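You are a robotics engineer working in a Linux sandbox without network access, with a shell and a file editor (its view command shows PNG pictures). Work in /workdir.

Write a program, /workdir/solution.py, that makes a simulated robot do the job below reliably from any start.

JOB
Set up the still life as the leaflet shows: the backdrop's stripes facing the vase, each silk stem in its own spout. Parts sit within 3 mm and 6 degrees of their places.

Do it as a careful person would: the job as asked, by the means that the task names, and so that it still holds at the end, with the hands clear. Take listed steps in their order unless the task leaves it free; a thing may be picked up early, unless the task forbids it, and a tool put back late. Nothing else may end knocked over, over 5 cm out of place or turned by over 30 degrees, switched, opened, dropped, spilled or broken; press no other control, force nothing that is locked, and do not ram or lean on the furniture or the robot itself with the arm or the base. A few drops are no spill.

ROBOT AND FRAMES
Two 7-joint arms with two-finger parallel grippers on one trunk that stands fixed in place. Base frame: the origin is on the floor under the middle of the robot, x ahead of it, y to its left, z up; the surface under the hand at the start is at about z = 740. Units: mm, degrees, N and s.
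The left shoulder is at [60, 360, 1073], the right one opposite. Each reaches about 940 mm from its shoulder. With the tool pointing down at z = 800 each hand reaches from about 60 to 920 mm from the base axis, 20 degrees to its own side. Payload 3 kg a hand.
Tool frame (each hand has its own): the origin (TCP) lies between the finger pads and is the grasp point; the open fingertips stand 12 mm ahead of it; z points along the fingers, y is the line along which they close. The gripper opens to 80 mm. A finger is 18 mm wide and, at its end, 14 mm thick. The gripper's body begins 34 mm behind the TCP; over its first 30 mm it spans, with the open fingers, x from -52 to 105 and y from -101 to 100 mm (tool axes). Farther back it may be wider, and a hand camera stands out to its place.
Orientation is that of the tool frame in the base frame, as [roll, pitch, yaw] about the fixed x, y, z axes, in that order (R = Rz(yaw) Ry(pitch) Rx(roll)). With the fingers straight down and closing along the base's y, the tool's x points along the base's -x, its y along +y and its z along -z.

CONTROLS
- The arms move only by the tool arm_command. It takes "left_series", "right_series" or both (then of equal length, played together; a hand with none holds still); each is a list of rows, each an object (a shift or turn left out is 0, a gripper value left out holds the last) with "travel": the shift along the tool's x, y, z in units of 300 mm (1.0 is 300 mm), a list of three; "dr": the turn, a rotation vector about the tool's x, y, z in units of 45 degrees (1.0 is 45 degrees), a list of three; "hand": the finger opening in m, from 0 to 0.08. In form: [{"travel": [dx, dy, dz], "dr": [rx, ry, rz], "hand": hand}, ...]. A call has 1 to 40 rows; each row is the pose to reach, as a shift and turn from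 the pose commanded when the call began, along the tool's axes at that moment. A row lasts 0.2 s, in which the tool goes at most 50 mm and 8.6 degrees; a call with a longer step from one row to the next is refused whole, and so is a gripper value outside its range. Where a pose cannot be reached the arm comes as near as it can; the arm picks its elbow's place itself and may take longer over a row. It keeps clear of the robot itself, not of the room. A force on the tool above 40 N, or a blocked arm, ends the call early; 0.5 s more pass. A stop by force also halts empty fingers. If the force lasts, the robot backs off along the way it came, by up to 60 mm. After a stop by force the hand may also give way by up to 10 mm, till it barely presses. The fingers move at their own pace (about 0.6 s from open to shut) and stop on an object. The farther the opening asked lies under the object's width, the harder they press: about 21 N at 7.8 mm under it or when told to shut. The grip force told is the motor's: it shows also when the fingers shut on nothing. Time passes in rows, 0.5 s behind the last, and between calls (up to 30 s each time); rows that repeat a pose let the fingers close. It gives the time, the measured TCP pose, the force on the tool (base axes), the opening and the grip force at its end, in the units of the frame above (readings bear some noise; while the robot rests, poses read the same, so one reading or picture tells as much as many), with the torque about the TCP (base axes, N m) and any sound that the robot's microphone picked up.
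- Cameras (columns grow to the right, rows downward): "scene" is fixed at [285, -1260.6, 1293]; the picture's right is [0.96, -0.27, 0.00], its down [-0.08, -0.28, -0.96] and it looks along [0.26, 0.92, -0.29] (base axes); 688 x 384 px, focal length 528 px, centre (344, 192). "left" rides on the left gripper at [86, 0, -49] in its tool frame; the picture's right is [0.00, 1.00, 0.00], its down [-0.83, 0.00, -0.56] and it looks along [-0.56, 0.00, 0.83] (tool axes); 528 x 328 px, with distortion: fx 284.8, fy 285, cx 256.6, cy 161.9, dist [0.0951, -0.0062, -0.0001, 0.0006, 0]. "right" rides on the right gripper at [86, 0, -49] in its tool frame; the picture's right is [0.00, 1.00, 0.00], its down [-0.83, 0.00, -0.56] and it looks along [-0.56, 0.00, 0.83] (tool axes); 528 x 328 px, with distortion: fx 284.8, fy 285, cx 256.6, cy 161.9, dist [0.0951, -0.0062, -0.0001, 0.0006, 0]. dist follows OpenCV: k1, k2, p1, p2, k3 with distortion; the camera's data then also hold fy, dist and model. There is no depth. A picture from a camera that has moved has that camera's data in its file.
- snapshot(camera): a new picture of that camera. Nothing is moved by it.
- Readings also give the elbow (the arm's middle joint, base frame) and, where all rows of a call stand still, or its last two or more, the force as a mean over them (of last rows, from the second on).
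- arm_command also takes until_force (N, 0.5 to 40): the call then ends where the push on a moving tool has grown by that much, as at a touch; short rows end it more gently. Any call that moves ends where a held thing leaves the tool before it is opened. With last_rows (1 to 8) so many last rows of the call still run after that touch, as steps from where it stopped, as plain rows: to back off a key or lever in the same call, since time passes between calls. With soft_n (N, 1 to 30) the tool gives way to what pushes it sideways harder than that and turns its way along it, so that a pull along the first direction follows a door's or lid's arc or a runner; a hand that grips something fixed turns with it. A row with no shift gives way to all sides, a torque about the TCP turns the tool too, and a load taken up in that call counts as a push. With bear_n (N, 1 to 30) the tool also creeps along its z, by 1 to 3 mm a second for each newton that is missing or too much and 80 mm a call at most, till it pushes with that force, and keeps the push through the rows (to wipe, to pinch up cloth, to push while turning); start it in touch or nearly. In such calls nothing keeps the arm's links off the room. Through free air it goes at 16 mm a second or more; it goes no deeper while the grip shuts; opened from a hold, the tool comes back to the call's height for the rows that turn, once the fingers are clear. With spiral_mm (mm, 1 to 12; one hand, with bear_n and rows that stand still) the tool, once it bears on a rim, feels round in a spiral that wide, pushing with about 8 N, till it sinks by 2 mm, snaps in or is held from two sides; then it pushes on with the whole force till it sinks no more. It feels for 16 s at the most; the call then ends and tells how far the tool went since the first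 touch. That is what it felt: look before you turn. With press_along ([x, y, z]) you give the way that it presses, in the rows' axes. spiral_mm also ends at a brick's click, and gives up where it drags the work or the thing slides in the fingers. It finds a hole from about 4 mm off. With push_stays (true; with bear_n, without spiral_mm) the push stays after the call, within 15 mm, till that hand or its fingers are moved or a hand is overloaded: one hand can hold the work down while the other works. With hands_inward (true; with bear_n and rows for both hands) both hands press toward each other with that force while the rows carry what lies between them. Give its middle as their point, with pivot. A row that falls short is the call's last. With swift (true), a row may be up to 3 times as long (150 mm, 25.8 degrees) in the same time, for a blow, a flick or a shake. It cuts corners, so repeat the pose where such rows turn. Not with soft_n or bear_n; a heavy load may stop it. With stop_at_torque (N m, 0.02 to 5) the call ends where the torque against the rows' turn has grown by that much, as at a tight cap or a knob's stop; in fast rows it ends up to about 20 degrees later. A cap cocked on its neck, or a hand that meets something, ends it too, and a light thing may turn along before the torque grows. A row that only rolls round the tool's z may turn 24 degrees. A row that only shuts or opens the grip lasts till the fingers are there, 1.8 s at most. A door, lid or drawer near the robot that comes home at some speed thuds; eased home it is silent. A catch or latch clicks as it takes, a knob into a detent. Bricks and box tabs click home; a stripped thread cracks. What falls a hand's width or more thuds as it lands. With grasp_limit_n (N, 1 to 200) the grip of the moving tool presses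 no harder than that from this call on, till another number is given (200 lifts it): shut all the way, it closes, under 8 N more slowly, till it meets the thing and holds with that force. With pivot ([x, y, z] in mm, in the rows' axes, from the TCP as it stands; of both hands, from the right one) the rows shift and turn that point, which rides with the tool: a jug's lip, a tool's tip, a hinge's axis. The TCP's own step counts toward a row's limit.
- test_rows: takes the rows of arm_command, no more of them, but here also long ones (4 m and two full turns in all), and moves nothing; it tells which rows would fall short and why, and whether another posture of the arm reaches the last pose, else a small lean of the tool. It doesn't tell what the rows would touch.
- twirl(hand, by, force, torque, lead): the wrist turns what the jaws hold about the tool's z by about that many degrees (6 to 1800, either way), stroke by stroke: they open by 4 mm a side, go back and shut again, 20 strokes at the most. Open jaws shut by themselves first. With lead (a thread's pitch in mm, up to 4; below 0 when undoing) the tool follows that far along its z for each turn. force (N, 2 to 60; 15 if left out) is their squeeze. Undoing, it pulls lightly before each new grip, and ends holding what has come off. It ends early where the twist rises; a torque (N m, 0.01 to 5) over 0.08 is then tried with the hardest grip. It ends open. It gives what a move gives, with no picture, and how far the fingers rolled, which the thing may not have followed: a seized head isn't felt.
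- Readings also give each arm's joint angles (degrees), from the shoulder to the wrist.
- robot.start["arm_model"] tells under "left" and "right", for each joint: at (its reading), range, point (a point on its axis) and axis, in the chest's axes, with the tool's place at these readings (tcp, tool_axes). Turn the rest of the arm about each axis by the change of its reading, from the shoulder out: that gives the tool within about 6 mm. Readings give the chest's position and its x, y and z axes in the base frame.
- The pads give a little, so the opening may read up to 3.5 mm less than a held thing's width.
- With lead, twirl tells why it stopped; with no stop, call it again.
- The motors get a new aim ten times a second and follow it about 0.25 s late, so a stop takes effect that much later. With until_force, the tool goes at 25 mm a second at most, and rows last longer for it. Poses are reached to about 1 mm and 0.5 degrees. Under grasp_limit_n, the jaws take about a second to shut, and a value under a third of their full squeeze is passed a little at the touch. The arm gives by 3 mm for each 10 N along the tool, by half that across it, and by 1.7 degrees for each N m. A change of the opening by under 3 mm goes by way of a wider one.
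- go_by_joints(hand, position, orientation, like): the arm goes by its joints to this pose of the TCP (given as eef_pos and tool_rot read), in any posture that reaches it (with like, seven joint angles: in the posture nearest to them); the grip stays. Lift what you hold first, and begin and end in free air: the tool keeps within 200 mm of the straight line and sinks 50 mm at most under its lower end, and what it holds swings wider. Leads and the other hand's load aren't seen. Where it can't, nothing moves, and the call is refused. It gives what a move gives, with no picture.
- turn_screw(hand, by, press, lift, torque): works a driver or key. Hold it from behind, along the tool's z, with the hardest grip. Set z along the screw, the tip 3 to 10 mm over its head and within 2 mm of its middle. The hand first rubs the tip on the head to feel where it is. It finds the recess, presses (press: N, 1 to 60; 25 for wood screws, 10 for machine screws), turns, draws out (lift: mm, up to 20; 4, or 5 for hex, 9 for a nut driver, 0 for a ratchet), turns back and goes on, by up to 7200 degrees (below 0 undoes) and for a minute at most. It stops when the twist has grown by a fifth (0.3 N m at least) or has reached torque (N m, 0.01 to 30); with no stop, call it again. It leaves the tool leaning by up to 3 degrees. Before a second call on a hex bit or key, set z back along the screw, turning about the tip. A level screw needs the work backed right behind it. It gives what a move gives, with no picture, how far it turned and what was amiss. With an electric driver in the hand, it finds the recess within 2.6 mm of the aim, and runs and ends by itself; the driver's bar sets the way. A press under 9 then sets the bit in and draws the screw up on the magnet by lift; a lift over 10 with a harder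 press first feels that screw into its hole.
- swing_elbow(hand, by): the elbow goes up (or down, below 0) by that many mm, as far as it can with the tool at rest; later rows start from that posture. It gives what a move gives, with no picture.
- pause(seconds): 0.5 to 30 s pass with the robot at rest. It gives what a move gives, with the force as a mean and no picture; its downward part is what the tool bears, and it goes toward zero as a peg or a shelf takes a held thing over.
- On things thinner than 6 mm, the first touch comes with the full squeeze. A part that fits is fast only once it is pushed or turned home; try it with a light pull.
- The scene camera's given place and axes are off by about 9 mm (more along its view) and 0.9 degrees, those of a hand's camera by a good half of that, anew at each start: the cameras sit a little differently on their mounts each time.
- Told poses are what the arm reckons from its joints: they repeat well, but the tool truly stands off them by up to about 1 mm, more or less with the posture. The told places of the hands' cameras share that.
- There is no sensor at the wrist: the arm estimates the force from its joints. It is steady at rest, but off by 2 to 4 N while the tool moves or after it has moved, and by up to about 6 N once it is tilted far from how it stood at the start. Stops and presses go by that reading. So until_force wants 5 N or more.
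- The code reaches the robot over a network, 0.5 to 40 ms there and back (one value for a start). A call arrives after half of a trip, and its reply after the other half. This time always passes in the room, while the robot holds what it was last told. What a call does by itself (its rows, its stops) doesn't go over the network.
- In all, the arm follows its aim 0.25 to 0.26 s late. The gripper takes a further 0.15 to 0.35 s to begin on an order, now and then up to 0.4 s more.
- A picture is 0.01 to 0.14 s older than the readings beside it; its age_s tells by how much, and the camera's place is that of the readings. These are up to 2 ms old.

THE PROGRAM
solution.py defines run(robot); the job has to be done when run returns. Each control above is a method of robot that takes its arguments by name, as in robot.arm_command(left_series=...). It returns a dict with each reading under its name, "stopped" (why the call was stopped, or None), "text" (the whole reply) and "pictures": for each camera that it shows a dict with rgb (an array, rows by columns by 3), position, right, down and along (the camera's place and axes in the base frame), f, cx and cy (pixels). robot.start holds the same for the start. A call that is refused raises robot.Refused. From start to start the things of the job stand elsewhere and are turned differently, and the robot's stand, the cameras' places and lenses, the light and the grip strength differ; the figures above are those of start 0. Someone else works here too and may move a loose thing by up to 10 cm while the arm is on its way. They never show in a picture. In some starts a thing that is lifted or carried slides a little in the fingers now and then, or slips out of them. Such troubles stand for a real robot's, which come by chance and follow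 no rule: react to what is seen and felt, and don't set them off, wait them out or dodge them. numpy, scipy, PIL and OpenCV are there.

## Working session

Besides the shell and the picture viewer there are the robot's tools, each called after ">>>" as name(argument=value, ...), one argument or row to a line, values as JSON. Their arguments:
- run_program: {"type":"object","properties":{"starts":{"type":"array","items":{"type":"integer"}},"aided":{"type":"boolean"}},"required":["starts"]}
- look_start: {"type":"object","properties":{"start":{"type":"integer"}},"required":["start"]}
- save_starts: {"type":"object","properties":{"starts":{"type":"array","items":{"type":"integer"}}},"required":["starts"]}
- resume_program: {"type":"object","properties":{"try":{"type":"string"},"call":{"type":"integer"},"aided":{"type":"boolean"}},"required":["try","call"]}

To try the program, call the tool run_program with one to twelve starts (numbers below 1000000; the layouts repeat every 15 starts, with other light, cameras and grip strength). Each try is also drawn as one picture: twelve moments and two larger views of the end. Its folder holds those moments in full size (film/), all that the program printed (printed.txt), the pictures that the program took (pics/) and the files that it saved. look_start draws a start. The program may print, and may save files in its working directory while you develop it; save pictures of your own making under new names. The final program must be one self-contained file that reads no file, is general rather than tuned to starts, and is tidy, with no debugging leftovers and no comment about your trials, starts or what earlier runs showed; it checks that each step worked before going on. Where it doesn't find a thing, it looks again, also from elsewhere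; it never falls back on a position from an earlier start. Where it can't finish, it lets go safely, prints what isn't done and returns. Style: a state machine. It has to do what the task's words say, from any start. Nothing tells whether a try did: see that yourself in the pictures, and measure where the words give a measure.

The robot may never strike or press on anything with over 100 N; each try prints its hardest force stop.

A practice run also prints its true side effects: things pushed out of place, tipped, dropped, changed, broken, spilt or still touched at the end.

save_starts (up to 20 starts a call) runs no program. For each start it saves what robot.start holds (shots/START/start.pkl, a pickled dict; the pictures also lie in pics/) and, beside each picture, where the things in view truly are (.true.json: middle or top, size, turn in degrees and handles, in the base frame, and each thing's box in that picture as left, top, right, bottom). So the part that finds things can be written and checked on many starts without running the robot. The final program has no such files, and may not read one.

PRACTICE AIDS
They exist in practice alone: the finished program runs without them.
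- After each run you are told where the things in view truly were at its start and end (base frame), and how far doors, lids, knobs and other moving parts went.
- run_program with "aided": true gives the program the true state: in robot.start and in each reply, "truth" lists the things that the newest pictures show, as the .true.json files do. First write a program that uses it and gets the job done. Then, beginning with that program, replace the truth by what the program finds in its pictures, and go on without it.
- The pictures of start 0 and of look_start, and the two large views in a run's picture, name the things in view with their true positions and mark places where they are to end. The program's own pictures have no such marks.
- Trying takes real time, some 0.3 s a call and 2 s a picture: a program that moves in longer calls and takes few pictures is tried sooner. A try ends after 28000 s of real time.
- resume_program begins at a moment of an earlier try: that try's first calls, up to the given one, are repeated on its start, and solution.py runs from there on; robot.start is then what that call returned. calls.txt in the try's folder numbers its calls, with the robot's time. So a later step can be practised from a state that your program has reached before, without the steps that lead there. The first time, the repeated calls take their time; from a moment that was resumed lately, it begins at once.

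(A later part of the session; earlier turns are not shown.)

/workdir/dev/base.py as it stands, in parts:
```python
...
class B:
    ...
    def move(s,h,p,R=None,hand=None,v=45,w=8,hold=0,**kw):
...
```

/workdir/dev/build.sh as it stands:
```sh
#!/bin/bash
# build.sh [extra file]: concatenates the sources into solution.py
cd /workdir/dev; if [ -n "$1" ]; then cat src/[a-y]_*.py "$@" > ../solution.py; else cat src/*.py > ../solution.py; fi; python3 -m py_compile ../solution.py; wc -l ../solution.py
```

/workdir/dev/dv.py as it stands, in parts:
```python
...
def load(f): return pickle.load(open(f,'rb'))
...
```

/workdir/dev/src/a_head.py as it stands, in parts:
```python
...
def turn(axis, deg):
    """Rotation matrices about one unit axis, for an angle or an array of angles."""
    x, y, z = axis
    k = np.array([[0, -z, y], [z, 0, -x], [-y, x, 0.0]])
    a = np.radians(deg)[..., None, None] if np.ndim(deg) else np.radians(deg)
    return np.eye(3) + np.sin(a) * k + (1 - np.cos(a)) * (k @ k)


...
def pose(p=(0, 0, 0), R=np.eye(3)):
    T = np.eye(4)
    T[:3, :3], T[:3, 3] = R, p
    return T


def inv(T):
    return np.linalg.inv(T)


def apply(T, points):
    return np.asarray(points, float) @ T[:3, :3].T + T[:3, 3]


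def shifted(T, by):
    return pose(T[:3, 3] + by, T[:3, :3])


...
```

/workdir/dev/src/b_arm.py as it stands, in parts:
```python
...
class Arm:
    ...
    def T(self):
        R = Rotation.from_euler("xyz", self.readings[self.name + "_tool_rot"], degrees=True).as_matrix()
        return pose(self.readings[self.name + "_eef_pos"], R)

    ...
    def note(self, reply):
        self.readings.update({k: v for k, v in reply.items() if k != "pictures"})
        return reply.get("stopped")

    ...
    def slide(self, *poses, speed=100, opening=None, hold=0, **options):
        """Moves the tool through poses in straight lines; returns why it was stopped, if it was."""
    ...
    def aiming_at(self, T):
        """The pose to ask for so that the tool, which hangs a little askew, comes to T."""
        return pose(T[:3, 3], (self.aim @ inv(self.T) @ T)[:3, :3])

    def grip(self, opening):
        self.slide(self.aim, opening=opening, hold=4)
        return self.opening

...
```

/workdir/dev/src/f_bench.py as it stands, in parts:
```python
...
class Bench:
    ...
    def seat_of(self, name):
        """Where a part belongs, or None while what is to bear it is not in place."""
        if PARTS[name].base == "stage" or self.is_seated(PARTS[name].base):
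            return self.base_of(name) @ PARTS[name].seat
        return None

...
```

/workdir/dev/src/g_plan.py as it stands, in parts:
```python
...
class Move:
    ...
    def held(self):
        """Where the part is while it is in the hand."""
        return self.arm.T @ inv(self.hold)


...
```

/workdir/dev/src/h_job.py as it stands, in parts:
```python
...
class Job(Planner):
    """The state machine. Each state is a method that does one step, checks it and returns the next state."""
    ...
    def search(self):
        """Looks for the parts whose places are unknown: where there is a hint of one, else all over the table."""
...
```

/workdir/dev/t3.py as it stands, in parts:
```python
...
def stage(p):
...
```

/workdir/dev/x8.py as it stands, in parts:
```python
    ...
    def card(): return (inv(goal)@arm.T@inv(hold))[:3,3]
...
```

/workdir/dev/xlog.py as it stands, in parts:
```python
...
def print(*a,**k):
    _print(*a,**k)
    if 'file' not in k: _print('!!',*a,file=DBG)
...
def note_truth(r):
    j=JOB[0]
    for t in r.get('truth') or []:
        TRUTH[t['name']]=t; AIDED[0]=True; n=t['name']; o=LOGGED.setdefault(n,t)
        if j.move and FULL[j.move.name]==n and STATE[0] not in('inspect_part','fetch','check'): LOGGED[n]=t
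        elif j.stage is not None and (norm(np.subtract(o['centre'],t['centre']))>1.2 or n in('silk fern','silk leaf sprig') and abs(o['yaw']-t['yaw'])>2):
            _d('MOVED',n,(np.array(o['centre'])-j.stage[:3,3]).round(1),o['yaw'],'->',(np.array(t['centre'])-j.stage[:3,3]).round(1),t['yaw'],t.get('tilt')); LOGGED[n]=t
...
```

>>> run_program(
  starts=[255,256,257,258,259,260,261,262,263,265,266,268],
  aided=true,
)

```text
start 255: the program ran to its end; ended at 848 s after 555 calls; force stops 0; side effects: none; picture: runs/028_start255/film.png
truly, at the start (base frame, mm): striped backdrop middle [605.0, 315.0, 877.0], turned 0.0 degrees; flat vase middle [483.0, -76.0, 796.0], turned 134.0 degrees; five spout lid middle [530.0, -335.0, 776.0], turned -21.0 degrees; silk fern middle [665.0, 200.0, 835.0], turned -90.0 degrees; silk daisy middle [433.0, 67.0, 754.0], turned 86.0 degrees; silk rose middle [448.0, 132.0, 759.0], turned 4.0 degrees; silk poppy middle [823.0, 125.0, 753.0], turned 149.0 degrees; silk leaf sprig middle [544.0, 200.0, 834.0], turned -90.0 degrees; still life stage middle [655.0, -25.0, 771.0], turned -90.0 degrees; still life board middle [605.0, -25.0, 766.0], turned -90.0 degrees
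truly, at the end (base frame, mm): striped backdrop middle [713.0, -25.0, 893.0], turned -90.0 degrees; flat vase middle [633.0, -26.0, 812.0], turned 88.0 degrees; five spout lid middle [634.0, -26.0, 871.0], turned 88.0 degrees; silk fern middle [637.0, 51.0, 928.0], turned -88.0 degrees; silk daisy middle [635.0, 15.0, 935.0], turned 103.0 degrees; silk rose middle [633.0, -23.0, 934.0], turned 1.0 degrees; silk poppy middle [633.0, -68.0, 938.0], turned 131.0 degrees; silk leaf sprig middle [631.0, -102.0, 927.0], turned -95.0 degrees
insert: the rose does not go in
The still life is set up.
stage [655.14 -24.6  768.43] calls 555 real 1050

start 256: the program ran to its end; ended at 915 s after 602 calls; force stops 0; side effects: none; picture: runs/028_start256/film.png
truly, at the start (base frame, mm): striped backdrop middle [605.0, 265.0, 877.0], turned 0.0 degrees; flat vase middle [675.0, -320.0, 796.0], turned 78.0 degrees; five spout lid middle [463.0, -157.0, 776.0], turned -139.0 degrees; silk fern middle [665.0, 150.0, 835.0], turned -90.0 degrees; silk daisy middle [452.0, 45.0, 761.0], turned -65.0 degrees; silk rose middle [474.0, 87.0, 759.0], turned 101.0 degrees; silk poppy middle [606.0, -89.0, 778.0], turned -12.0 degrees; silk leaf sprig middle [544.0, 150.0, 834.0], turned -90.0 degrees; still life stage middle [655.0, -75.0, 771.0], turned -90.0 degrees; still life board middle [605.0, -75.0, 766.0], turned -90.0 degrees
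truly, at the end (base frame, mm): striped backdrop middle [713.0, -75.0, 893.0], turned -90.0 degrees; flat vase middle [633.0, -73.0, 812.0], turned 90.0 degrees; five spout lid middle [634.0, -73.0, 871.0], turned -89.0 degrees; silk fern middle [633.0, 4.0, 928.0], turned -87.0 degrees; silk daisy middle [633.0, -32.0, 935.0], turned -156.0 degrees; silk rose middle [630.0, -72.0, 934.0], turned -3.0 degrees; silk poppy middle [634.0, -116.0, 937.0], turned -7.0 degrees; silk leaf sprig middle [635.0, -150.0, 927.0], turned -88.0 degrees
the vase is not where it should be
The still life is set up.
stage [654.57 -75.16 767.65] calls 602 real 1073

start 257: the program ran to its end; ended at 950 s after 616 calls; force stops 0; side effects: none; picture: runs/028_start257/film.png
truly, at the start (base frame, mm): striped backdrop middle [705.0, 365.0, 877.0], turned 0.0 degrees; flat vase middle [769.0, -263.0, 796.0], turned 178.0 degrees; five spout lid middle [544.0, -181.0, 776.0], turned -120.0 degrees; silk fern middle [765.0, 250.0, 835.0], turned -90.0 degrees; silk daisy middle [569.0, 177.0, 759.0], turned -36.0 degrees; silk rose middle [587.0, 3.0, 765.0], turned -141.0 degrees; silk poppy middle [587.0, 74.0, 758.0], turned -179.0 degrees; silk leaf sprig middle [644.0, 250.0, 834.0], turned -90.0 degrees; still life board middle [705.0, 25.0, 766.0], turned -90.0 degrees
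truly, at the end (base frame, mm): striped backdrop middle [813.0, 25.0, 893.0], turned -90.0 degrees; flat vase middle [734.0, 26.0, 812.0], turned 90.0 degrees; five spout lid middle [734.0, 26.0, 871.0], turned 89.0 degrees; silk fern middle [736.0, 103.0, 928.0], turned -90.0 degrees; silk daisy middle [735.0, 67.0, 935.0], turned -169.0 degrees; silk rose middle [735.0, 28.0, 934.0], turned -13.0 degrees; silk poppy middle [732.0, -17.0, 937.0], turned -2.0 degrees; silk leaf sprig middle [732.0, -50.0, 926.0], turned -98.0 degrees
carry: the right arm was stopped on its way: stopped (right hand): the held thing left the tool; the commanded pose is now the measured one
the daisy is not where it should be
align: the daisy is not to be made out in the hand
The still life is set up.
stage [754.99  24.88 768.39] calls 616 real 1154

start 258: the program ran to its end; ended at 914 s after 615 calls; force stops 0; side effects: none; picture: runs/028_start258/film.png
truly, at the start (base frame, mm): striped backdrop middle [605.0, 365.0, 877.0], turned 0.0 degrees; flat vase middle [651.0, -301.0, 796.0], turned 97.0 degrees; five spout lid middle [488.0, -308.0, 776.0], turned -138.0 degrees; silk fern middle [665.0, 250.0, 835.0], turned -90.0 degrees; silk daisy middle [432.0, 173.0, 754.0], turned 110.0 degrees; silk rose middle [783.0, 209.0, 757.0], turned -31.0 degrees; silk poppy middle [610.0, 288.0, 766.0], turned -63.0 degrees; silk leaf sprig middle [544.0, 250.0, 834.0], turned -90.0 degrees; still life stage middle [655.0, 25.0, 771.0], turned -90.0 degrees; still life board middle [605.0, 25.0, 766.0], turned -90.0 degrees; flower leaflet middle [912.0, -243.0, 873.0], turned -91.0 degrees
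truly, at the end (base frame, mm): striped backdrop middle [716.0, 26.0, 893.0], turned -90.0 degrees; flat vase middle [633.0, 24.0, 812.0], turned 88.0 degrees; five spout lid middle [633.0, 23.0, 871.0], turned 88.0 degrees; silk fern middle [636.0, 100.0, 928.0], turned -92.0 degrees; silk daisy middle [634.0, 65.0, 935.0], turned 106.0 degrees; silk rose middle [632.0, 26.0, 934.0], turned 162.0 degrees; silk poppy middle [632.0, -19.0, 937.0], turned -7.0 degrees; silk leaf sprig middle [631.0, -53.0, 927.0], turned -92.0 degrees
The still life is set up.
stage [655.62  24.98 768.39] calls 615 real 1122

start 259: the program ran to its end; ended at 841 s after 545 calls; force stops 0; side effects: none; picture: runs/028_start259/film.png
truly, at the start (base frame, mm): striped backdrop middle [605.0, 415.0, 877.0], turned 0.0 degrees; flat vase middle [476.0, -116.0, 796.0], turned 132.0 degrees; five spout lid middle [499.0, -245.0, 776.0], turned -159.0 degrees; silk fern middle [665.0, 300.0, 835.0], turned -90.0 degrees; silk daisy middle [686.0, 497.0, 753.0], turned 89.0 degrees; silk rose middle [474.0, 199.0, 759.0], turned 107.0 degrees; silk poppy middle [755.0, 367.0, 759.0], turned -171.0 degrees; silk leaf sprig middle [544.0, 300.0, 834.0], turned -90.0 degrees; still life stage middle [655.0, 75.0, 771.0], turned -90.0 degrees; still life board middle [605.0, 75.0, 766.0], turned -90.0 degrees
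truly, at the end (base frame, mm): striped backdrop middle [713.0, 75.0, 893.0], turned -90.0 degrees; flat vase middle [633.0, 74.0, 812.0], turned 88.0 degrees; five spout lid middle [633.0, 74.0, 871.0], turned 87.0 degrees; silk fern middle [637.0, 151.0, 928.0], turned -94.0 degrees; silk daisy middle [635.0, 116.0, 935.0], turned 26.0 degrees; silk rose middle [633.0, 77.0, 934.0], turned 12.0 degrees; silk poppy middle [630.0, 31.0, 937.0], turned -9.0 degrees; silk leaf sprig middle [629.0, -2.0, 927.0], turned -94.0 degrees
The still life is set up.
stage [655.04  74.24 768.34] calls 545 real 996

start 260: the program ran to its end; ended at 796 s after 522 calls; force stops 0; side effects: none; picture: runs/028_start260/film.png
truly, at the start (base frame, mm): striped backdrop middle [655.0, 265.0, 877.0], turned 0.0 degrees; flat vase middle [504.0, -232.0, 796.0], turned 19.0 degrees; five spout lid middle [469.0, -123.0, 771.0], turned -68.0 degrees; silk fern middle [715.0, 150.0, 835.0], turned -90.0 degrees; silk daisy middle [487.0, 6.0, 759.0], turned 179.0 degrees; silk rose middle [581.0, 0.0, 765.0], turned 71.0 degrees; silk poppy middle [848.0, -22.0, 759.0], turned -12.0 degrees; silk leaf sprig middle [594.0, 150.0, 834.0], turned -90.0 degrees; still life stage middle [705.0, -75.0, 771.0], turned -90.0 degrees; still life board middle [655.0, -75.0, 766.0], turned -90.0 degrees
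truly, at the end (base frame, mm): striped backdrop middle [763.0, -75.0, 893.0], turned -90.0 degrees; flat vase middle [683.0, -74.0, 812.0], turned 91.0 degrees; five spout lid middle [682.0, -73.0, 871.0], turned 90.0 degrees; silk fern middle [682.0, 4.0, 928.0], turned -89.0 degrees; silk daisy middle [683.0, -32.0, 935.0], turned -141.0 degrees; silk rose middle [678.0, -73.0, 934.0], turned 8.0 degrees; silk poppy middle [683.0, -115.0, 938.0], turned 124.0 degrees; silk leaf sprig middle [683.0, -149.0, 927.0], turned -92.0 degrees
The still life is set up.
stage [704.43 -74.18 768.14] calls 522 real 1004

start 261: the program ran to its end; ended at 952 s after 624 calls; force stops 0; side effects: none; picture: runs/028_start261/film.png
truly, at the start (base frame, mm): striped backdrop middle [555.0, 415.0, 877.0], turned 0.0 degrees; flat vase middle [613.0, -291.0, 796.0], turned 86.0 degrees; silk fern middle [615.0, 300.0, 835.0], turned -90.0 degrees; silk daisy middle [397.0, 97.0, 759.0], turned -47.0 degrees; silk rose middle [647.0, 371.0, 819.0], turned -174.0 degrees; silk poppy middle [388.0, 143.0, 759.0], turned 60.0 degrees; silk leaf sprig middle [494.0, 300.0, 834.0], turned -90.0 degrees; still life stage middle [605.0, 75.0, 771.0], turned -90.0 degrees; still life board middle [555.0, 75.0, 766.0], turned -90.0 degrees; flower leaflet middle [881.0, -176.0, 873.0], turned -91.0 degrees
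truly, at the end (base frame, mm): striped backdrop middle [663.0, 76.0, 893.0], turned -90.0 degrees; flat vase middle [582.0, 76.0, 812.0], turned 91.0 degrees; five spout lid middle [583.0, 76.0, 871.0], turned 91.0 degrees; silk fern middle [582.0, 153.0, 928.0], turned -87.0 degrees; silk daisy middle [583.0, 117.0, 935.0], turned -131.0 degrees; silk rose middle [586.0, 77.0, 934.0], turned 71.0 degrees; silk poppy middle [584.0, 33.0, 937.0], turned 17.0 degrees; silk leaf sprig middle [584.0, 0.0, 927.0], turned -88.0 degrees
The still life is set up.
stage [605.14  74.85 768.43] calls 624 real 1130

start 262: the program ran to its end; ended at 848 s after 560 calls; force stops 0; side effects: none; picture: runs/028_start262/film.png
truly, at the start (base frame, mm): striped backdrop middle [605.0, 365.0, 877.0], turned 0.0 degrees; flat vase middle [508.0, -35.0, 796.0], turned 168.0 degrees; five spout lid middle [565.0, -283.0, 776.0], turned -55.0 degrees; silk fern middle [665.0, 250.0, 835.0], turned -90.0 degrees; silk daisy middle [521.0, 318.0, 826.0], turned -12.0 degrees; silk rose middle [529.0, 131.0, 765.0], turned 90.0 degrees; silk poppy middle [819.0, 161.0, 753.0], turned 42.0 degrees; silk leaf sprig middle [544.0, 250.0, 833.0], turned -93.0 degrees; still life stage middle [655.0, 25.0, 771.0], turned -90.0 degrees; still life board middle [605.0, 25.0, 766.0], turned -90.0 degrees; flower leaflet middle [937.0, -219.0, 873.0], turned -88.0 degrees
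truly, at the end (base frame, mm): striped backdrop middle [713.0, 26.0, 893.0], turned -90.0 degrees; flat vase middle [633.0, 27.0, 812.0], turned -91.0 degrees; five spout lid middle [633.0, 27.0, 871.0], turned 89.0 degrees; silk fern middle [634.0, 104.0, 928.0], turned -88.0 degrees; silk daisy middle [634.0, 69.0, 935.0], turned 15.0 degrees; silk rose middle [629.0, 27.0, 934.0], turned 11.0 degrees; silk poppy middle [633.0, -15.0, 938.0], turned 136.0 degrees; silk leaf sprig middle [632.0, -49.0, 927.0], turned -93.0 degrees
the vase is not where it should be
The still life is set up.
stage [655.2   24.97 768.02] calls 560 real 1037

start 263: the program ran to its end; ended at 850 s after 569 calls; force stops 0; side effects: none; picture: runs/028_start263/film.png
truly, at the start (base frame, mm): striped backdrop middle [605.0, 215.0, 877.0], turned 0.0 degrees; flat vase middle [742.0, -362.0, 796.0], turned -121.0 degrees; five spout lid middle [797.0, -223.0, 768.0], turned 89.0 degrees; silk fern middle [665.0, 100.0, 835.0], turned -90.0 degrees; silk daisy middle [425.0, -26.0, 753.0], turned 94.0 degrees; silk rose middle [829.0, 158.0, 751.0], turned 61.0 degrees; silk poppy middle [528.0, -142.0, 772.0], turned 142.0 degrees; silk leaf sprig middle [544.0, 100.0, 834.0], turned -90.0 degrees; still life stage middle [655.0, -125.0, 771.0], turned -90.0 degrees; still life board middle [605.0, -125.0, 766.0], turned -90.0 degrees; flower leaflet middle [947.0, -366.0, 873.0], turned -85.0 degrees
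truly, at the end (base frame, mm): striped backdrop middle [713.0, -125.0, 893.0], turned -90.0 degrees; flat vase middle [633.0, -126.0, 812.0], turned -90.0 degrees; five spout lid middle [634.0, -126.0, 871.0], turned 90.0 degrees; silk fern middle [634.0, -49.0, 928.0], turned -89.0 degrees; silk daisy middle [634.0, -85.0, 935.0], turned 95.0 degrees; silk rose middle [639.0, -127.0, 934.0], turned 120.0 degrees; silk poppy middle [634.0, -169.0, 937.0], turned -6.0 degrees; silk leaf sprig middle [634.0, -202.0, 927.0], turned -91.0 degrees
carry: the right arm was stopped on its way: stopped (right hand): the held thing left the tool; the commanded pose is now the measured one
the lid is not where it should be
The still life is set up.
stage [ 654.8  -124.49  768.26] calls 569 real 1045

start 265: the program ran to its end; ended at 751 s after 522 calls; force stops 0; side effects: none; picture: runs/028_start265/film.png
truly, at the start (base frame, mm): striped backdrop middle [605.0, 215.0, 877.0], turned 0.0 degrees; flat vase middle [621.0, -494.0, 796.0], turned 1.0 degrees; five spout lid middle [677.0, -395.0, 776.0], turned -76.0 degrees; silk fern middle [665.0, 100.0, 835.0], turned -90.0 degrees; silk daisy middle [495.0, -196.0, 765.0], turned -169.0 degrees; silk rose middle [527.0, 17.0, 819.0], turned -104.0 degrees; silk poppy middle [541.0, -124.0, 764.0], turned 85.0 degrees; silk leaf sprig middle [544.0, 100.0, 834.0], turned -90.0 degrees; still life stage middle [655.0, -125.0, 771.0], turned -90.0 degrees; still life board middle [605.0, -125.0, 766.0], turned -90.0 degrees
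truly, at the end (base frame, mm): striped backdrop middle [713.0, -126.0, 893.0], turned -90.0 degrees; flat vase middle [632.0, -126.0, 812.0], turned 90.0 degrees; five spout lid middle [631.0, -126.0, 871.0], turned -89.0 degrees; silk fern middle [631.0, -50.0, 928.0], turned -88.0 degrees; silk daisy middle [631.0, -85.0, 935.0], turned 96.0 degrees; silk rose middle [632.0, -131.0, 934.0], turned 93.0 degrees; silk poppy middle [632.0, -169.0, 937.0], turned 13.0 degrees; silk leaf sprig middle [632.0, -203.0, 926.0], turned -96.0 degrees
align: the rose does not come in line
The still life is set up.
stage [ 654.57 -125.04  767.79] calls 522 real 954

start 266: the program ran to its end; ended at 943 s after 626 calls; force stops 0; side effects: none; picture: runs/028_start266/film.png
truly, at the start (base frame, mm): striped backdrop middle [655.0, 365.0, 877.0], turned 0.0 degrees; flat vase middle [491.0, -34.0, 796.0], turned -103.0 degrees; five spout lid middle [581.0, -301.0, 776.0], turned -127.0 degrees; silk fern middle [715.0, 250.0, 835.0], turned -90.0 degrees; silk daisy middle [497.0, 279.0, 759.0], turned 139.0 degrees; silk rose middle [562.0, 186.0, 765.0], turned -179.0 degrees; silk poppy middle [828.0, 210.0, 759.0], turned -7.0 degrees; silk leaf sprig middle [594.0, 250.0, 834.0], turned -90.0 degrees; still life stage middle [705.0, 25.0, 771.0], turned -90.0 degrees; still life board middle [655.0, 25.0, 766.0], turned -90.0 degrees
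truly, at the end (base frame, mm): striped backdrop middle [763.0, 24.0, 893.0], turned -90.0 degrees; flat vase middle [683.0, 27.0, 812.0], turned -89.0 degrees; five spout lid middle [683.0, 26.0, 871.0], turned 91.0 degrees; silk fern middle [682.0, 103.0, 928.0], turned -86.0 degrees; silk daisy middle [683.0, 67.0, 935.0], turned 116.0 degrees; silk rose middle [686.0, 25.0, 934.0], turned 4.0 degrees; silk poppy middle [685.0, -16.0, 938.0], turned 89.0 degrees; silk leaf sprig middle [684.0, -50.0, 926.0], turned -85.0 degrees
the poppy is not where it should be
The still life is set up.
stage [704.83  24.93 768.08] calls 626 real 1135

start 268: the program ran to its end; ended at 741 s after 488 calls; force stops 0; side effects: none; picture: runs/028_start268/film.png
truly, at the start (base frame, mm): striped backdrop middle [655.0, 315.0, 877.0], turned 0.0 degrees; flat vase middle [752.0, -376.0, 796.0], turned -151.0 degrees; five spout lid middle [582.0, -186.0, 776.0], turned -105.0 degrees; silk fern middle [715.0, 200.0, 835.0], turned -90.0 degrees; silk daisy middle [561.0, -33.0, 765.0], turned -141.0 degrees; silk rose middle [520.0, 113.0, 758.0], turned 104.0 degrees; silk poppy middle [661.0, 388.0, 753.0], turned -74.0 degrees; silk leaf sprig middle [594.0, 200.0, 834.0], turned -90.0 degrees; still life stage middle [705.0, -25.0, 771.0], turned -90.0 degrees; still life board middle [655.0, -25.0, 766.0], turned -90.0 degrees; flower leaflet middle [974.0, -290.0, 873.0], turned -88.0 degrees
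truly, at the end (base frame, mm): striped backdrop middle [763.0, -25.0, 893.0], turned -90.0 degrees; flat vase middle [683.0, -26.0, 812.0], turned -90.0 degrees; five spout lid middle [683.0, -27.0, 871.0], turned -91.0 degrees; silk fern middle [685.0, 50.0, 928.0], turned -88.0 degrees; silk daisy middle [684.0, 14.0, 936.0], turned 118.0 degrees; silk rose middle [685.0, -30.0, 934.0], turned 2.0 degrees; silk poppy middle [683.0, -69.0, 938.0], turned 103.0 degrees; silk leaf sprig middle [682.0, -103.0, 927.0], turned -89.0 degrees
The still life is set up.
stage [704.52 -23.85 768.06] calls 488 real 889
```

```bash
cd /workdir/dev; cat > t35.py <<'EOF'
import glob,re,sys
what=sys.argv[2]
for f in sorted(glob.glob(f'/workdir/runs/{sys.argv[1]}_*/debug.txt')):
    L=open(f).read().split('\n'); cur=''; st=''; out=[]
    for l in L:
        if not l.startswith(' '):
            w=l.split()
            if w: st=w[0]
            if st=='fetch': cur=w[5]
            if st in('grasp','leave') and cur in what: out.append('\n   '+cur[:4]+':' if st=='grasp' else '|')
        m=re.search(r'T\[(.*?)\] yaw(\S+) B\[(.*?)\] yaw(\S+)',l)
        if m and cur in what:
            t=[float(x) for x in m[1].split()]; b=[float(x) for x in m[3].split()]
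            out.append(f'{t[0]:.1f}({b[0]:.1f})' if cur=='backdrop' else m[2]+(f'({m[4]})' if st=='leave' and out[-1]=='|' else ''))
    print(f[-13:-10],'NOPRE' if any('NO PRELEAN' in l for l in L[:3]) else 'pre  ',' '.join(out).replace('\n',' '))
EOF
python3 t35.py 028 'sprig fern'; python3 t35.py 028 backdrop; grep -H MOVED ../runs/028_*/debug.txt | sed 's/.*028_start//; s/debug.txt://; s/  */ /g' | grep -v 'silk' | cut -c1-120
```

```text
255 NOPRE     spri: -90 -90 -91 -91 | -94(-92) -94 -94     fern: -90 -90 -89 -88 | -89(-92) -88 -88
256 pre       spri: -90 -90 -90 -90 | -88(-88) -88 -88     fern: -90 -90 -90 -90 | -88(-89) -87 -87
257 NOPRE     spri: -90 -90 -90 -90 | -88(-91) -85 -98     fern: -90 -90 -90 -90 | -90(-91) -90 -90
258 pre       spri: -90 -90 -91 -91 | -93(-91) -92 -92     fern: -90 -90 -90 -90 | -91(-91) -92 -92
259 pre       spri: -90 -90 -90 -90 | -93(-92) -94 -94     fern: -90 -90 -90 -90 | -93(-93) -94 -94
260 pre       spri: -90 -90 -90 -90 | -92(-88) -92 -92     fern: -90 -90 -90 -90 | -89(-89) -89 -89
261 NOPRE     spri: -90 -90 -90 -90 | -90(-89) -90 -90     fern: -90 -90 -89 -89 | -87(-90) -87 -87
262 pre       spri: -93 -93 -94 -94 | -93(-90) -92 -92     fern: -90 -90 -90 -91 | -88(-91) -88 -88
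263 pre       spri: -90 -90 -91 -90 | -91(-89) -91 -91     fern: -90 -90 -90 -90 | -89(-90) -89 -89
265 NOPRE     spri: -90 -90 -90 -92 | -93(-89) -93 -97     fern: -90 -90 -90 -89 | -89(-89) -88 -88
266 pre       spri: -90 -90 -90 -91 | -88(-88) -88 -88     fern: -90 -90 -89 -89 | -88(-89) -86 -86
268 pre       spri: -90 -90 -90 -90 | -91(-90) -90 -90     fern: -90 -90 -89 -89 | -88(-91) -88 -88
255 NOPRE     back: | 57.9(57.9) 57.9(57.9) 57.9(57.9) 57.9(57.9) 57.9(57.8)
256 pre       back: | 58.4(58.3) 58.4(58.3) 58.4(58.3) 58.4(58.2) 58.4(58.3)
257 NOPRE     back: | 58.0(57.7) 59.0(57.7) 60.0(57.7) 62.0(57.7) 62.0(57.8)     back: | 58.0(57.6) 58.0(57.7) 58.0(57.7) 58.0(57.7) 58.0(56.8)
258 pre       back: | 58.4(58.2) 57.4(58.2) 59.4(58.2) 59.4(58.2) 59.4(58.4)     back: | 58.4(57.3) 58.4(57.1) 59.4(57.1) 60.4(57.1) 60.4(57.2)
259 pre       back: | 58.0(57.6) 59.0(58.2) 60.0(58.2) 63.0(58.2) 63.0(58.1)     back: | 58.0(57.6) 58.0(57.6) 58.0(57.6) 58.0(57.6) 58.0(57.2)
260 pre       back: | 58.6(58.0) 58.6(57.9) 58.6(57.9) 58.6(57.9) 58.6(57.8)
261 NOPRE     back: | 57.9(58.2) 57.9(58.5) 56.9(58.5) 62.9(58.5) 62.9(57.9)     back: | 57.9(57.9) 57.9(57.6) 59.9(57.6) 62.9(57.6) 62.9(57.8)     back: | 57.9(57.7) 57.9(57.7) 57.9(57.7) 57.9(57.7) 57.9(57.3)
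262 pre       back: | 57.8(58.2) 58.8(58.3) 57.8(58.2) 57.8(58.2) 57.8(58.1)
263 pre       back: | 58.2(57.7) 58.2(57.7) 58.2(57.7) 58.2(57.7) 58.2(57.6)
265 NOPRE     back: | 58.4(58.6) 59.4(58.6) 58.4(58.6) 58.4(58.6) 58.4(58.7)
266 pre       back: | 58.2(58.7) 59.2(58.7) 60.2(58.6) 60.2(58.6) 60.2(59.6)     back: | 58.2(57.6) 58.2(57.6) 58.2(57.6) 58.2(57.6) 58.2(57.4)
268 pre       back: | 58.5(57.9) 59.5(57.9) 58.5(57.9) 58.5(57.9) 58.5(57.7)
255/ . MOVED five spout lid [-21.1 -1.4 102.6] 89.0 -> [-20.1 -0.4 102.6] 89.0 0
255/ . MOVED five spout lid [-20.1 -0.4 102.6] 89.0 -> [-21.1 -1.4 102.6] 89.0 0
256/ . MOVED flat vase [ 20.4 -244.8 28.4] 78.0 -> [ -76.6 -233.8 28.4] 76.0 0
258/ . MOVED striped backdrop [ 59.4 1. 124.6] -90.0 -> [ 61.4 1. 124.6] -90.0 2
258/ . MOVED striped backdrop [ 61.4 1. 124.6] -90.0 -> [ 63.4 1. 124.6] -90.0 3
259/ . MOVED five spout lid [-21. -0.2 102.7] 88.0 -> [-22. -1.2 102.7] 88.0 0
260/ . MOVED five spout lid [-21.4 0.2 102.9] 93.0 -> [-22.4 1.2 102.9] 90.0 0
262/ . MOVED flat vase [-147.2 -60. 28. ] 168.0 -> [-136.2 -130. 28. ] -179.0 0
263/ . MOVED five spout lid [-21.8 -1.5 102.7] 90.0 -> [-20.8 -2.5 102.7] 90.0 0
265/ . MOVED five spout lid [-21.6 -1. 103.2] -89.0 -> [-23.6 -2. 103.2] -89.0 0
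266/ . MOVED five spout lid [-21.8 1.1 102.9] 91.0 -> [-20.8 2.1 102.9] 91.0 0
266/ . MOVED striped backdrop [ 60.2 1.1 124.9] -90.0 -> [ 61.2 0.1 124.9] -90.0 1
266/ . MOVED five spout lid [-20.8 2.1 102.9] 91.0 -> [-21.8 1.1 102.9] 92.0 0
266/ . MOVED striped backdrop [ 61.2 0.1 124.9] -90.0 -> [ 62.2 1.1 124.9] -90.0 2
266/ . MOVED five spout lid [-21.8 1.1 102.9] 92.0 -> [-20.8 2.1 102.9] 91.0 0
266/ . MOVED five spout lid [-20.8 2.1 102.9] 91.0 -> [-21.8 1.1 102.9] 91.0 0
268/ . MOVED five spout lid [-20.5 -2.1 102.9] -90.0 -> [-21.5 -3.1 102.9] -91.0 0
```

```bash
cd /workdir/dev; sed -i "/NO PRELEAN/d" xlog.py; cat > x12.py <<'EOF'


def _leave(self):
    m,arm,R=self.move,self.move.arm,self.robot.r; rng=np.random.default_rng(int(self.stage[0,3]*100)); out=[]
    G=self.seat_of('backdrop'); G=pose((G[0,3],m.goal[1,3],G[2,3]),G[:3,:3]); hold=m.hold
    hold=inv(pose((G[0,3]+(m.held[0,3]-G[0,3]),m.held[1,3],G[2,3]),m.held[:3,:3]))@arm.T
    def tx():
        note_truth(R.snapshot(camera='scene')); return TRUTH['striped backdrop']['centre'][0]
    for k in range(90):
        top=rng.choice([-2.4,-1.6,-.8,0,.8,1.6]); foot=rng.choice([-.7,0,.7]); first=rng.choice([3.9,5.5]); relieve=rng.integers(2)
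        P=G@pose(foot*X,turn(Y,np.degrees((top-foot)/228)))
        arm.slide(shifted(arm.aim,3*Z),arm.aiming_at(shifted(P,3*Z)@hold),speed=15,hold=1)
        arm.slide(arm.aiming_at(shifted(P,-1.5*Z)@hold),speed=9,hold=2,until_force=7)
        F=self.readings[arm.name+'_contact_force']
        if relieve: arm.slide(arm.aiming_at(arm.T),speed=12,hold=2)
        o0=arm.opening; ttop=apply(inv(G)@arm.T@inv(hold),228*Z)[0]; ops=[]
        for o in (first,first+3.3,26): ops.append(arm.grip(o))
        arm.note(R.pause(seconds=12)); x=tx()
        out.append(dict(top=top,foot=foot,first=first,relieve=relieve,x=x,o0=o0,ops=ops,ttop=ttop,F=F,slot=G[0,3]))
        pickle.dump(out,open('card.pkl','wb'))
        arm.slide(arm.aiming_at(G@hold),speed=12,hold=2); arm.grip(12); arm.grip(0)
    arm.grip(26); self.holding=False
    return None
Job.leave=_leave
EOF
./build.sh xlog.py x12.py
```

```text
2281 ../solution.py
```

>>> run_program(
  starts=[257,259,261,263],
  aided=true,
)

```text
start 257: the program ran to its end; ended at 2812 s after 1267 calls; force stops 0; side effects: none; picture: runs/029_start257/film.png
truly, at the start (base frame, mm): striped backdrop middle [705.0, 365.0, 877.0], turned 0.0 degrees; flat vase middle [769.0, -263.0, 796.0], turned 178.0 degrees; five spout lid middle [544.0, -181.0, 776.0], turned -120.0 degrees; silk fern middle [765.0, 250.0, 835.0], turned -90.0 degrees; silk daisy middle [569.0, 177.0, 759.0], turned -36.0 degrees; silk rose middle [587.0, 3.0, 765.0], turned -141.0 degrees; silk poppy middle [587.0, 74.0, 758.0], turned -179.0 degrees; silk leaf sprig middle [644.0, 250.0, 834.0], turned -90.0 degrees; still life board middle [705.0, 25.0, 766.0], turned -90.0 degrees
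truly, at the end (base frame, mm): striped backdrop middle [813.0, 24.0, 893.0], turned -90.0 degrees; flat vase middle [769.0, -263.0, 796.0], turned 178.0 degrees; five spout lid middle [544.0, -181.0, 776.0], turned -120.0 degrees; silk fern middle [765.0, 250.0, 835.0], turned -90.0 degrees; silk daisy middle [569.0, 177.0, 759.0], turned -36.0 degrees; silk rose middle [587.0, 4.0, 765.0], turned -140.0 degrees; silk poppy middle [587.0, 74.0, 758.0], turned -179.0 degrees; silk leaf sprig middle [644.0, 250.0, 834.0], turned -90.0 degrees; still life stage middle [755.0, 25.0, 771.0], turned -90.0 degrees; still life board middle [705.0, 25.0, 766.0], turned -90.0 degrees; flower leaflet middle [1048.0, -230.0, 873.0], turned -83.0 degrees
align: the backdrop does not come in line
align: the backdrop does not come along: stopped in row 4 (left hand): the force on the tool changed by as much as was asked; the commanded pose now lies on the row's line, as far along as the tool got
align: the backdrop does not come along: stopped in row 5 (left hand): the force on the tool changed by as much as was asked; the commanded pose now lies on the row's line, as far along as the tool got
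align: the backdrop does not come along: stopped in row 4 (left hand): the force on the tool changed by as much as was asked; the commanded pose now lies on the row's line, as far along as the tool got
align: the backdrop does not come along: stopped in row 4 (left hand): the force on the tool changed by as much as was asked; the commanded pose now lies on the row's line, as far along as the tool got
align: the backdrop does not come along: stopped in row 8 (left hand): the force on the tool changed by as much as was asked; the commanded pose now lies on the row's line, as far along as the tool got
grasp: the fingers read 0.0 mm on the backdrop
carry: the left arm was stopped on its way: stopped (left hand): the held thing left the tool; the commanded pose is now the measured one
the backdrop is not where it should be
stage [754.93  24.85 768.45] calls 1087 real 2850

start 259: the program ran to its end; ended at 2466 s after 1045 calls; force stops 0; side effects: none; picture: runs/029_start259/film.png
truly, at the start (base frame, mm): striped backdrop middle [605.0, 415.0, 877.0], turned 0.0 degrees; flat vase middle [476.0, -116.0, 796.0], turned 132.0 degrees; five spout lid middle [499.0, -245.0, 776.0], turned -159.0 degrees; silk fern middle [665.0, 300.0, 835.0], turned -90.0 degrees; silk daisy middle [686.0, 497.0, 753.0], turned 89.0 degrees; silk rose middle [474.0, 199.0, 759.0], turned 107.0 degrees; silk poppy middle [755.0, 367.0, 759.0], turned -171.0 degrees; silk leaf sprig middle [544.0, 300.0, 834.0], turned -90.0 degrees; still life stage middle [655.0, 75.0, 771.0], turned -90.0 degrees; still life board middle [605.0, 75.0, 766.0], turned -90.0 degrees
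truly, at the end (base frame, mm): striped backdrop middle [711.0, 74.0, 893.0], turned -90.0 degrees; flat vase middle [476.0, -116.0, 796.0], turned 132.0 degrees; five spout lid middle [499.0, -245.0, 776.0], turned -160.0 degrees; silk fern middle [665.0, 300.0, 835.0], turned -90.0 degrees; silk daisy middle [686.0, 497.0, 753.0], turned 89.0 degrees; silk rose middle [474.0, 199.0, 759.0], turned 103.0 degrees; silk poppy middle [755.0, 366.0, 759.0], turned -171.0 degrees; silk leaf sprig middle [544.0, 300.0, 834.0], turned -90.0 degrees; still life board middle [605.0, 75.0, 766.0], turned -90.0 degrees; still life stage middle [655.0, 75.0, 771.0], turned -90.0 degrees; flower leaflet middle [898.0, -189.0, 873.0], turned -91.0 degrees
stage [655.03  74.35 768.25] calls 865 real 2350

start 261: the program ran to its end; ended at 2455 s after 1045 calls; force stops 0; side effects: none; picture: runs/029_start261/film.png
truly, at the start (base frame, mm): striped backdrop middle [555.0, 415.0, 877.0], turned 0.0 degrees; flat vase middle [613.0, -291.0, 796.0], turned 86.0 degrees; silk fern middle [615.0, 300.0, 835.0], turned -90.0 degrees; silk daisy middle [397.0, 97.0, 759.0], turned -47.0 degrees; silk rose middle [647.0, 371.0, 819.0], turned -174.0 degrees; silk poppy middle [388.0, 143.0, 759.0], turned 60.0 degrees; silk leaf sprig middle [494.0, 300.0, 834.0], turned -90.0 degrees; still life stage middle [605.0, 75.0, 771.0], turned -90.0 degrees; still life board middle [555.0, 75.0, 766.0], turned -90.0 degrees; flower leaflet middle [881.0, -176.0, 873.0], turned -91.0 degrees
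truly, at the end (base frame, mm): striped backdrop middle [667.0, 75.0, 893.0], turned -90.0 degrees; flat vase middle [613.0, -291.0, 796.0], turned 86.0 degrees; five spout lid middle [432.0, -243.0, 776.0], turned -118.0 degrees; silk daisy middle [396.0, 98.0, 759.0], turned -48.0 degrees; silk poppy middle [388.0, 143.0, 759.0], turned 60.0 degrees; still life board middle [555.0, 75.0, 766.0], turned -90.0 degrees; still life stage middle [605.0, 75.0, 771.0], turned -90.0 degrees; flower leaflet middle [881.0, -176.0, 873.0], turned -91.0 degrees
stage [605.13  74.95 767.97] calls 865 real 2186

start 263: the program ran to its end; ended at 2505 s after 1082 calls; force stops 0; side effects: none; picture: runs/029_start263/film.png
truly, at the start (base frame, mm): striped backdrop middle [605.0, 215.0, 877.0], turned 0.0 degrees; flat vase middle [742.0, -362.0, 796.0], turned -121.0 degrees; five spout lid middle [797.0, -223.0, 768.0], turned 89.0 degrees; silk fern middle [665.0, 100.0, 835.0], turned -90.0 degrees; silk daisy middle [425.0, -26.0, 753.0], turned 94.0 degrees; silk rose middle [829.0, 158.0, 751.0], turned 61.0 degrees; silk poppy middle [528.0, -142.0, 772.0], turned 142.0 degrees; silk leaf sprig middle [544.0, 100.0, 834.0], turned -90.0 degrees; still life stage middle [655.0, -125.0, 771.0], turned -90.0 degrees; still life board middle [605.0, -125.0, 766.0], turned -90.0 degrees; flower leaflet middle [947.0, -366.0, 873.0], turned -85.0 degrees
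truly, at the end (base frame, mm): striped backdrop middle [718.0, -125.0, 893.0], turned -90.0 degrees; flat vase middle [742.0, -362.0, 796.0], turned -121.0 degrees; five spout lid middle [623.0, -381.0, 776.0], turned 90.0 degrees; silk fern middle [665.0, 100.0, 835.0], turned -90.0 degrees; silk daisy middle [429.0, -18.0, 754.0], turned 87.0 degrees; silk rose middle [830.0, 158.0, 751.0], turned 61.0 degrees; silk poppy middle [528.0, -142.0, 772.0], turned 142.0 degrees; silk leaf sprig middle [544.0, 100.0, 834.0], turned -90.0 degrees; still life board middle [605.0, -125.0, 766.0], turned -90.0 degrees; still life stage middle [655.0, -125.0, 771.0], turned -90.0 degrees; flower leaflet middle [947.0, -366.0, 873.0], turned -85.0 degrees
stage [ 654.79 -124.4   768.35] calls 902 real 2412
```

```bash
cd /workdir/dev; cat > t36.py <<'EOF'
import pickle,glob,numpy as np,sys
rows=[]
for f in sorted(glob.glob(f'/workdir/runs/{sys.argv[1]}_*/card.pkl')):
    o=pickle.load(open(f,'rb')); true={'257':813,'259':713,'261':663,'263':713}[f[-12:-9]]
    print(f[-12:-9],len(o),'slot est',round(o[0]['slot']-true,2),'o0',o[0]['o0'],o[0]['ops'],o[1]['ops'])
    for first in sorted({r['first'] for r in o}):
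        print('  ',first,' | '.join(f'{top:+.1f}: '+''.join('0' if r['x']==true else '+' if r['x']>true+1 else '-' if r['x']<true-1 else 'p' if r['x']>true else 'm' for r in sorted(o,key=lambda r:r['foot']) if r['top']==top and r['first']==first) for top in sorted({r['top'] for r in o})))
    rows+=[dict(r,d=r['x']-true) for r in o]
for k in ('top','foot','first','relieve'):
    print(k,[(v,f"{np.mean([abs(r['d'])<=1 for r in rows if r[k]==v]):.2f}",f"+{np.mean([r['d']>1 for r in rows if r[k]==v]):.2f}") for v in sorted({float(r[k]) for r in rows})])
EOF
python3 t36.py 029; ./lg 029_start257 '^grasp' 75 170 | grep -v 'fit#.* stage\|view'
```

```text
257 90 slot est -0.07 o0 3.0 [3.9, 7.6, 25.5] [3.9, 7.6, 25.5]
   3.9 -2.4: 00-0-+ | -1.6: ---0-0 | -0.8: +0+0--- | +0.0: 0++-++0-+ | +0.8: 00-000-0 | +1.6: ++++++0-+
   5.5 -2.4: +---+---- | -1.6: ---+-- | -0.8: --- | +0.0: 0+-m+-+0+----0+- | +0.8: +0-++ | +1.6: +++0++
259 90 slot est 0.03 o0 2.7 [3.6, 7.3, 26.2] [3.8, 7.3, 26.2]
   3.9 -2.4: -----+-- | -1.6: ++++---+0--+ | -0.8: +++0---0 | +0.0: -+-00 | +0.8: ++++p--0- | +1.6: ++-++-
   5.5 -2.4: -+0- | -1.6: ----0 | -0.8: +0+000--- | +0.0: ++0-0++ | +0.8: ++++++++ | +1.6: ++++++++0
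261 90 slot est 0.13 o0 2.7 [3.6, 7.0, 25.8] [3.4, 6.8, 25.8]
   3.9 -2.4: -0-+++-m- | -1.6: --+-+-- | -0.8: 0++0+-0 | +0.0: 00--00- | +0.8: +++0-++0--+++ | +1.6: +++++p+-
   5.5 -2.4: --0 | -1.6: -+-+-- | -0.8: 0-00-0----0 | +0.0: ++0-0+ | +0.8: ++00+ | +1.6: +++0+-++
263 90 slot est -0.21 o0 2.7 [3.4, 6.9, 25.9] [3.4, 6.9, 25.9]
   3.9 -2.4: -m+-0-+ | -1.6: ----0-+ | -0.8: 0+-m-0- | +0.0: 0-0+0-0-+-000-+ | +0.8: 0-0-- | +1.6: 0+00++p--
   5.5 -2.4: ------- | -1.6: --0-+- | -0.8: -00-p- | +0.0: 00-0p00- | +0.8: +++0++0++ | +1.6: +000
top [(-2.4, '0.17', '+0.19'), (-1.6, '0.11', '+0.24'), (-0.8, '0.38', '+0.19'), (0.0, '0.40', '+0.29'), (0.8, '0.27', '+0.53'), (1.6, '0.20', '+0.68')]
foot [(-0.7, '0.27', '+0.37'), (0.0, '0.27', '+0.42'), (0.7, '0.25', '+0.26')]
first [(3.9, '0.28', '+0.34'), (5.5, '0.25', '+0.37')]
relieve [(0.0, '0.31', '+0.33'), (1.0, '0.22', '+0.38')]
grasp #78 t120 r120 cpu11 
 . #79 cmd left rows6 op21.9 F[-0.4, 1.2, 1.5] 
 . #80 cmd left rows10 op21.9 F[0.3, -0.4, 0.2] 
 . #81 cmd left rows5 op3.0 F[0.3, 0.1, 0.3] 
 . #82 cmd left rows6 op2.5 F[-0.4, -0.8, -0.9] 
carry #82 t128 r127 cpu11 backdrop left seat c100 o22 hold[0.6 60.4 228.4] z[-0.01 -0.42 -0.91]
 . #83 swing left to [11. 342. 184.] err0 extra-0.0 op2.5 
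 . #84 swing left to [61. 326. 212.] err2 extra+0.0 op2.5 
 . #85 swing left to [58. 1. 184.] err2 extra+0.4 op2.5 
align #85 t133 r133 cpu11 
 . fit#24 backdrop v[23, 24, 25] sh0.70 met[93, 49, 0] d[-0.7 -0.3 0.2] r[-0. 0.2 0.2] [57.7 -2.5 58.6] z[0. 0.03 1.] y[-0. 1. -0.03]
 . #94 cmd left rows10 op2.5 F[-0.2, -1.9, 4.0] 
 . fit#26 backdrop v[26, 27, 23] sh0.67 met[62, 0, 87] d[1.9 1.1 0.4] r[0.3 -0.5 0.3] [60.1 -2.4 35.6] z[-0.01 0.04 1.] y[-0.01 1. -0.04]
 . #97 cmd left rows4 op2.5 F[-0.4, -1.0, 4.3] 
 . fit#28 backdrop v[28, 29, 23] sh0.67 met[65, 0, 84] d[1.2 0.3 0.3] r[0.1 -0.4 0.2] [59.9 -2.7 34.8] z[-0.01 0.04 1.] y[-0.01 1. -0.04]
 . #100 cmd left rows4 op2.8 F[-0.8, -1.3, 3.3] 
 . fit#30 backdrop v[30, 31, 23] sh0.63 met[70, 0, 76] d[1.9 -0.2 0.4] r[-0.4 -0.4 0.8] [59.9 -1.2 34.4] z[-0.01 0.04 1.] y[-0.01 1. -0.04]
 . #103 cmd left rows4 op2.8 F[-0.6, 0.0, 3.5] 
 . fit#32 backdrop v[32, 33, 23] sh0.59 met[73, 0, 65] d[2. -0.1 0.2] r[-0.3 -0.1 0.7] [60.2 -1.5 34.8] z[-0. 0.04 1.] y[-0.01 1. -0.04]
!! align: the backdrop does not come in line
recover #105 t153 r171 cpu15 
 . #106 cmd left rows5 op2.5 F[-1.2, -1.7, 0.2] 
carry #106 t154 r173 cpu15 backdrop left seat c100 o22 hold[2.2 58.3 227.3] z[-0.04 -0.41 -0.91]
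 . #108 swing left to [61. 133. 205.] err1 extra+0.1 op2.5 
 . #109 swing left to [59. 2. 183.] err6 extra+0.2 op2.5 
align #109 t160 r180 cpu15 
 . fit#34 backdrop v[34, 35, 36] sh0.56 met[81, 15, 0] d[-2.9 -8.9 -0.] r[-1.2 -0. -1.8] [55.1 -10.4 58.3] z[0. 0.05 1.] y[0.03 1. -0.05]
 . #118 cmd left rows10 op2.5 F[-1.4, -0.9, -0.1] STOP row 4 (left hand): TOUCH 
!! align: the backdrop does not come along: STOP row 4 (left hand): 
recover #118 t172 r198 cpu17 
 . #119 cmd left rows1 op2.5 F[-0.7, -1.3, -1.1] 
carry #119 t173 r199 cpu17 backdrop left seat c100 o22 hold[1.9 62.6 228.6] z[-0.03 -0.4 -0.92]
 . #121 swing left to [57. 2. 184.] err1 extra+0.1 op2.5 
align #121 t177 r203 cpu17 
 . fit#36 backdrop v[37, 38, 39] sh0.67 met[94, 45, 0] d[-4. -0.7 0.] r[-0.7 1.2 -0.2] [53.2 -3.8 58.8] z[0.02 0.05 1.] y[0.01 1. -0.05]
 . #130 cmd left rows10 op2.5 F[-1.8, -0.1, 1.0] STOP row 5 (left hand): TOUCH 
!! align: the backdrop does not come along: STOP row 5 (left hand): 
recover #130 t189 r222 cpu20 
 . #131 cmd left rows2 op2.5 F[-3.3, -1.3, -0.8] 
carry #131 t190 r224 cpu20 backdrop left ASIDE c100 o22 hold[0.8 60.4 229.5] z[-0.01 -0.39 -0.92]
 . #133 swing left to [54. 3. 309.] err0 extra+0.1 op2.5 
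 . #134 swing left to [4. 32. 421.] err1 extra+0.2 op2.5 
 . #135 swing left to [-47. 341. 235.] err2 extra+1.0 op2.5 
 . #136 swing left to [-46. 342. 165.] err2 extra+0.8 op2.5 
lay_down #136 t201 r237 cpu20 
 . #137 cmd left rows14 op2.5 F[1.3, -0.6, 0.5] STOP row 9 (left hand): TOUCH 
 . #138 cmd left rows1 op2.5 F[2.4, 0.3, -1.1] 
 . #139 cmd left rows5 op5.3 F[1.8, 0.0, 0.3] 
 . #140 cmd left rows5 op8.5 F[1.7, 0.1, 0.4] 
 . #141 cmd left rows5 op21.6 F[2.0, 0.3, 0.4] 
 . #142 cmd left rows5 op21.6 F[1.6, 0.1, 0.8] 
```

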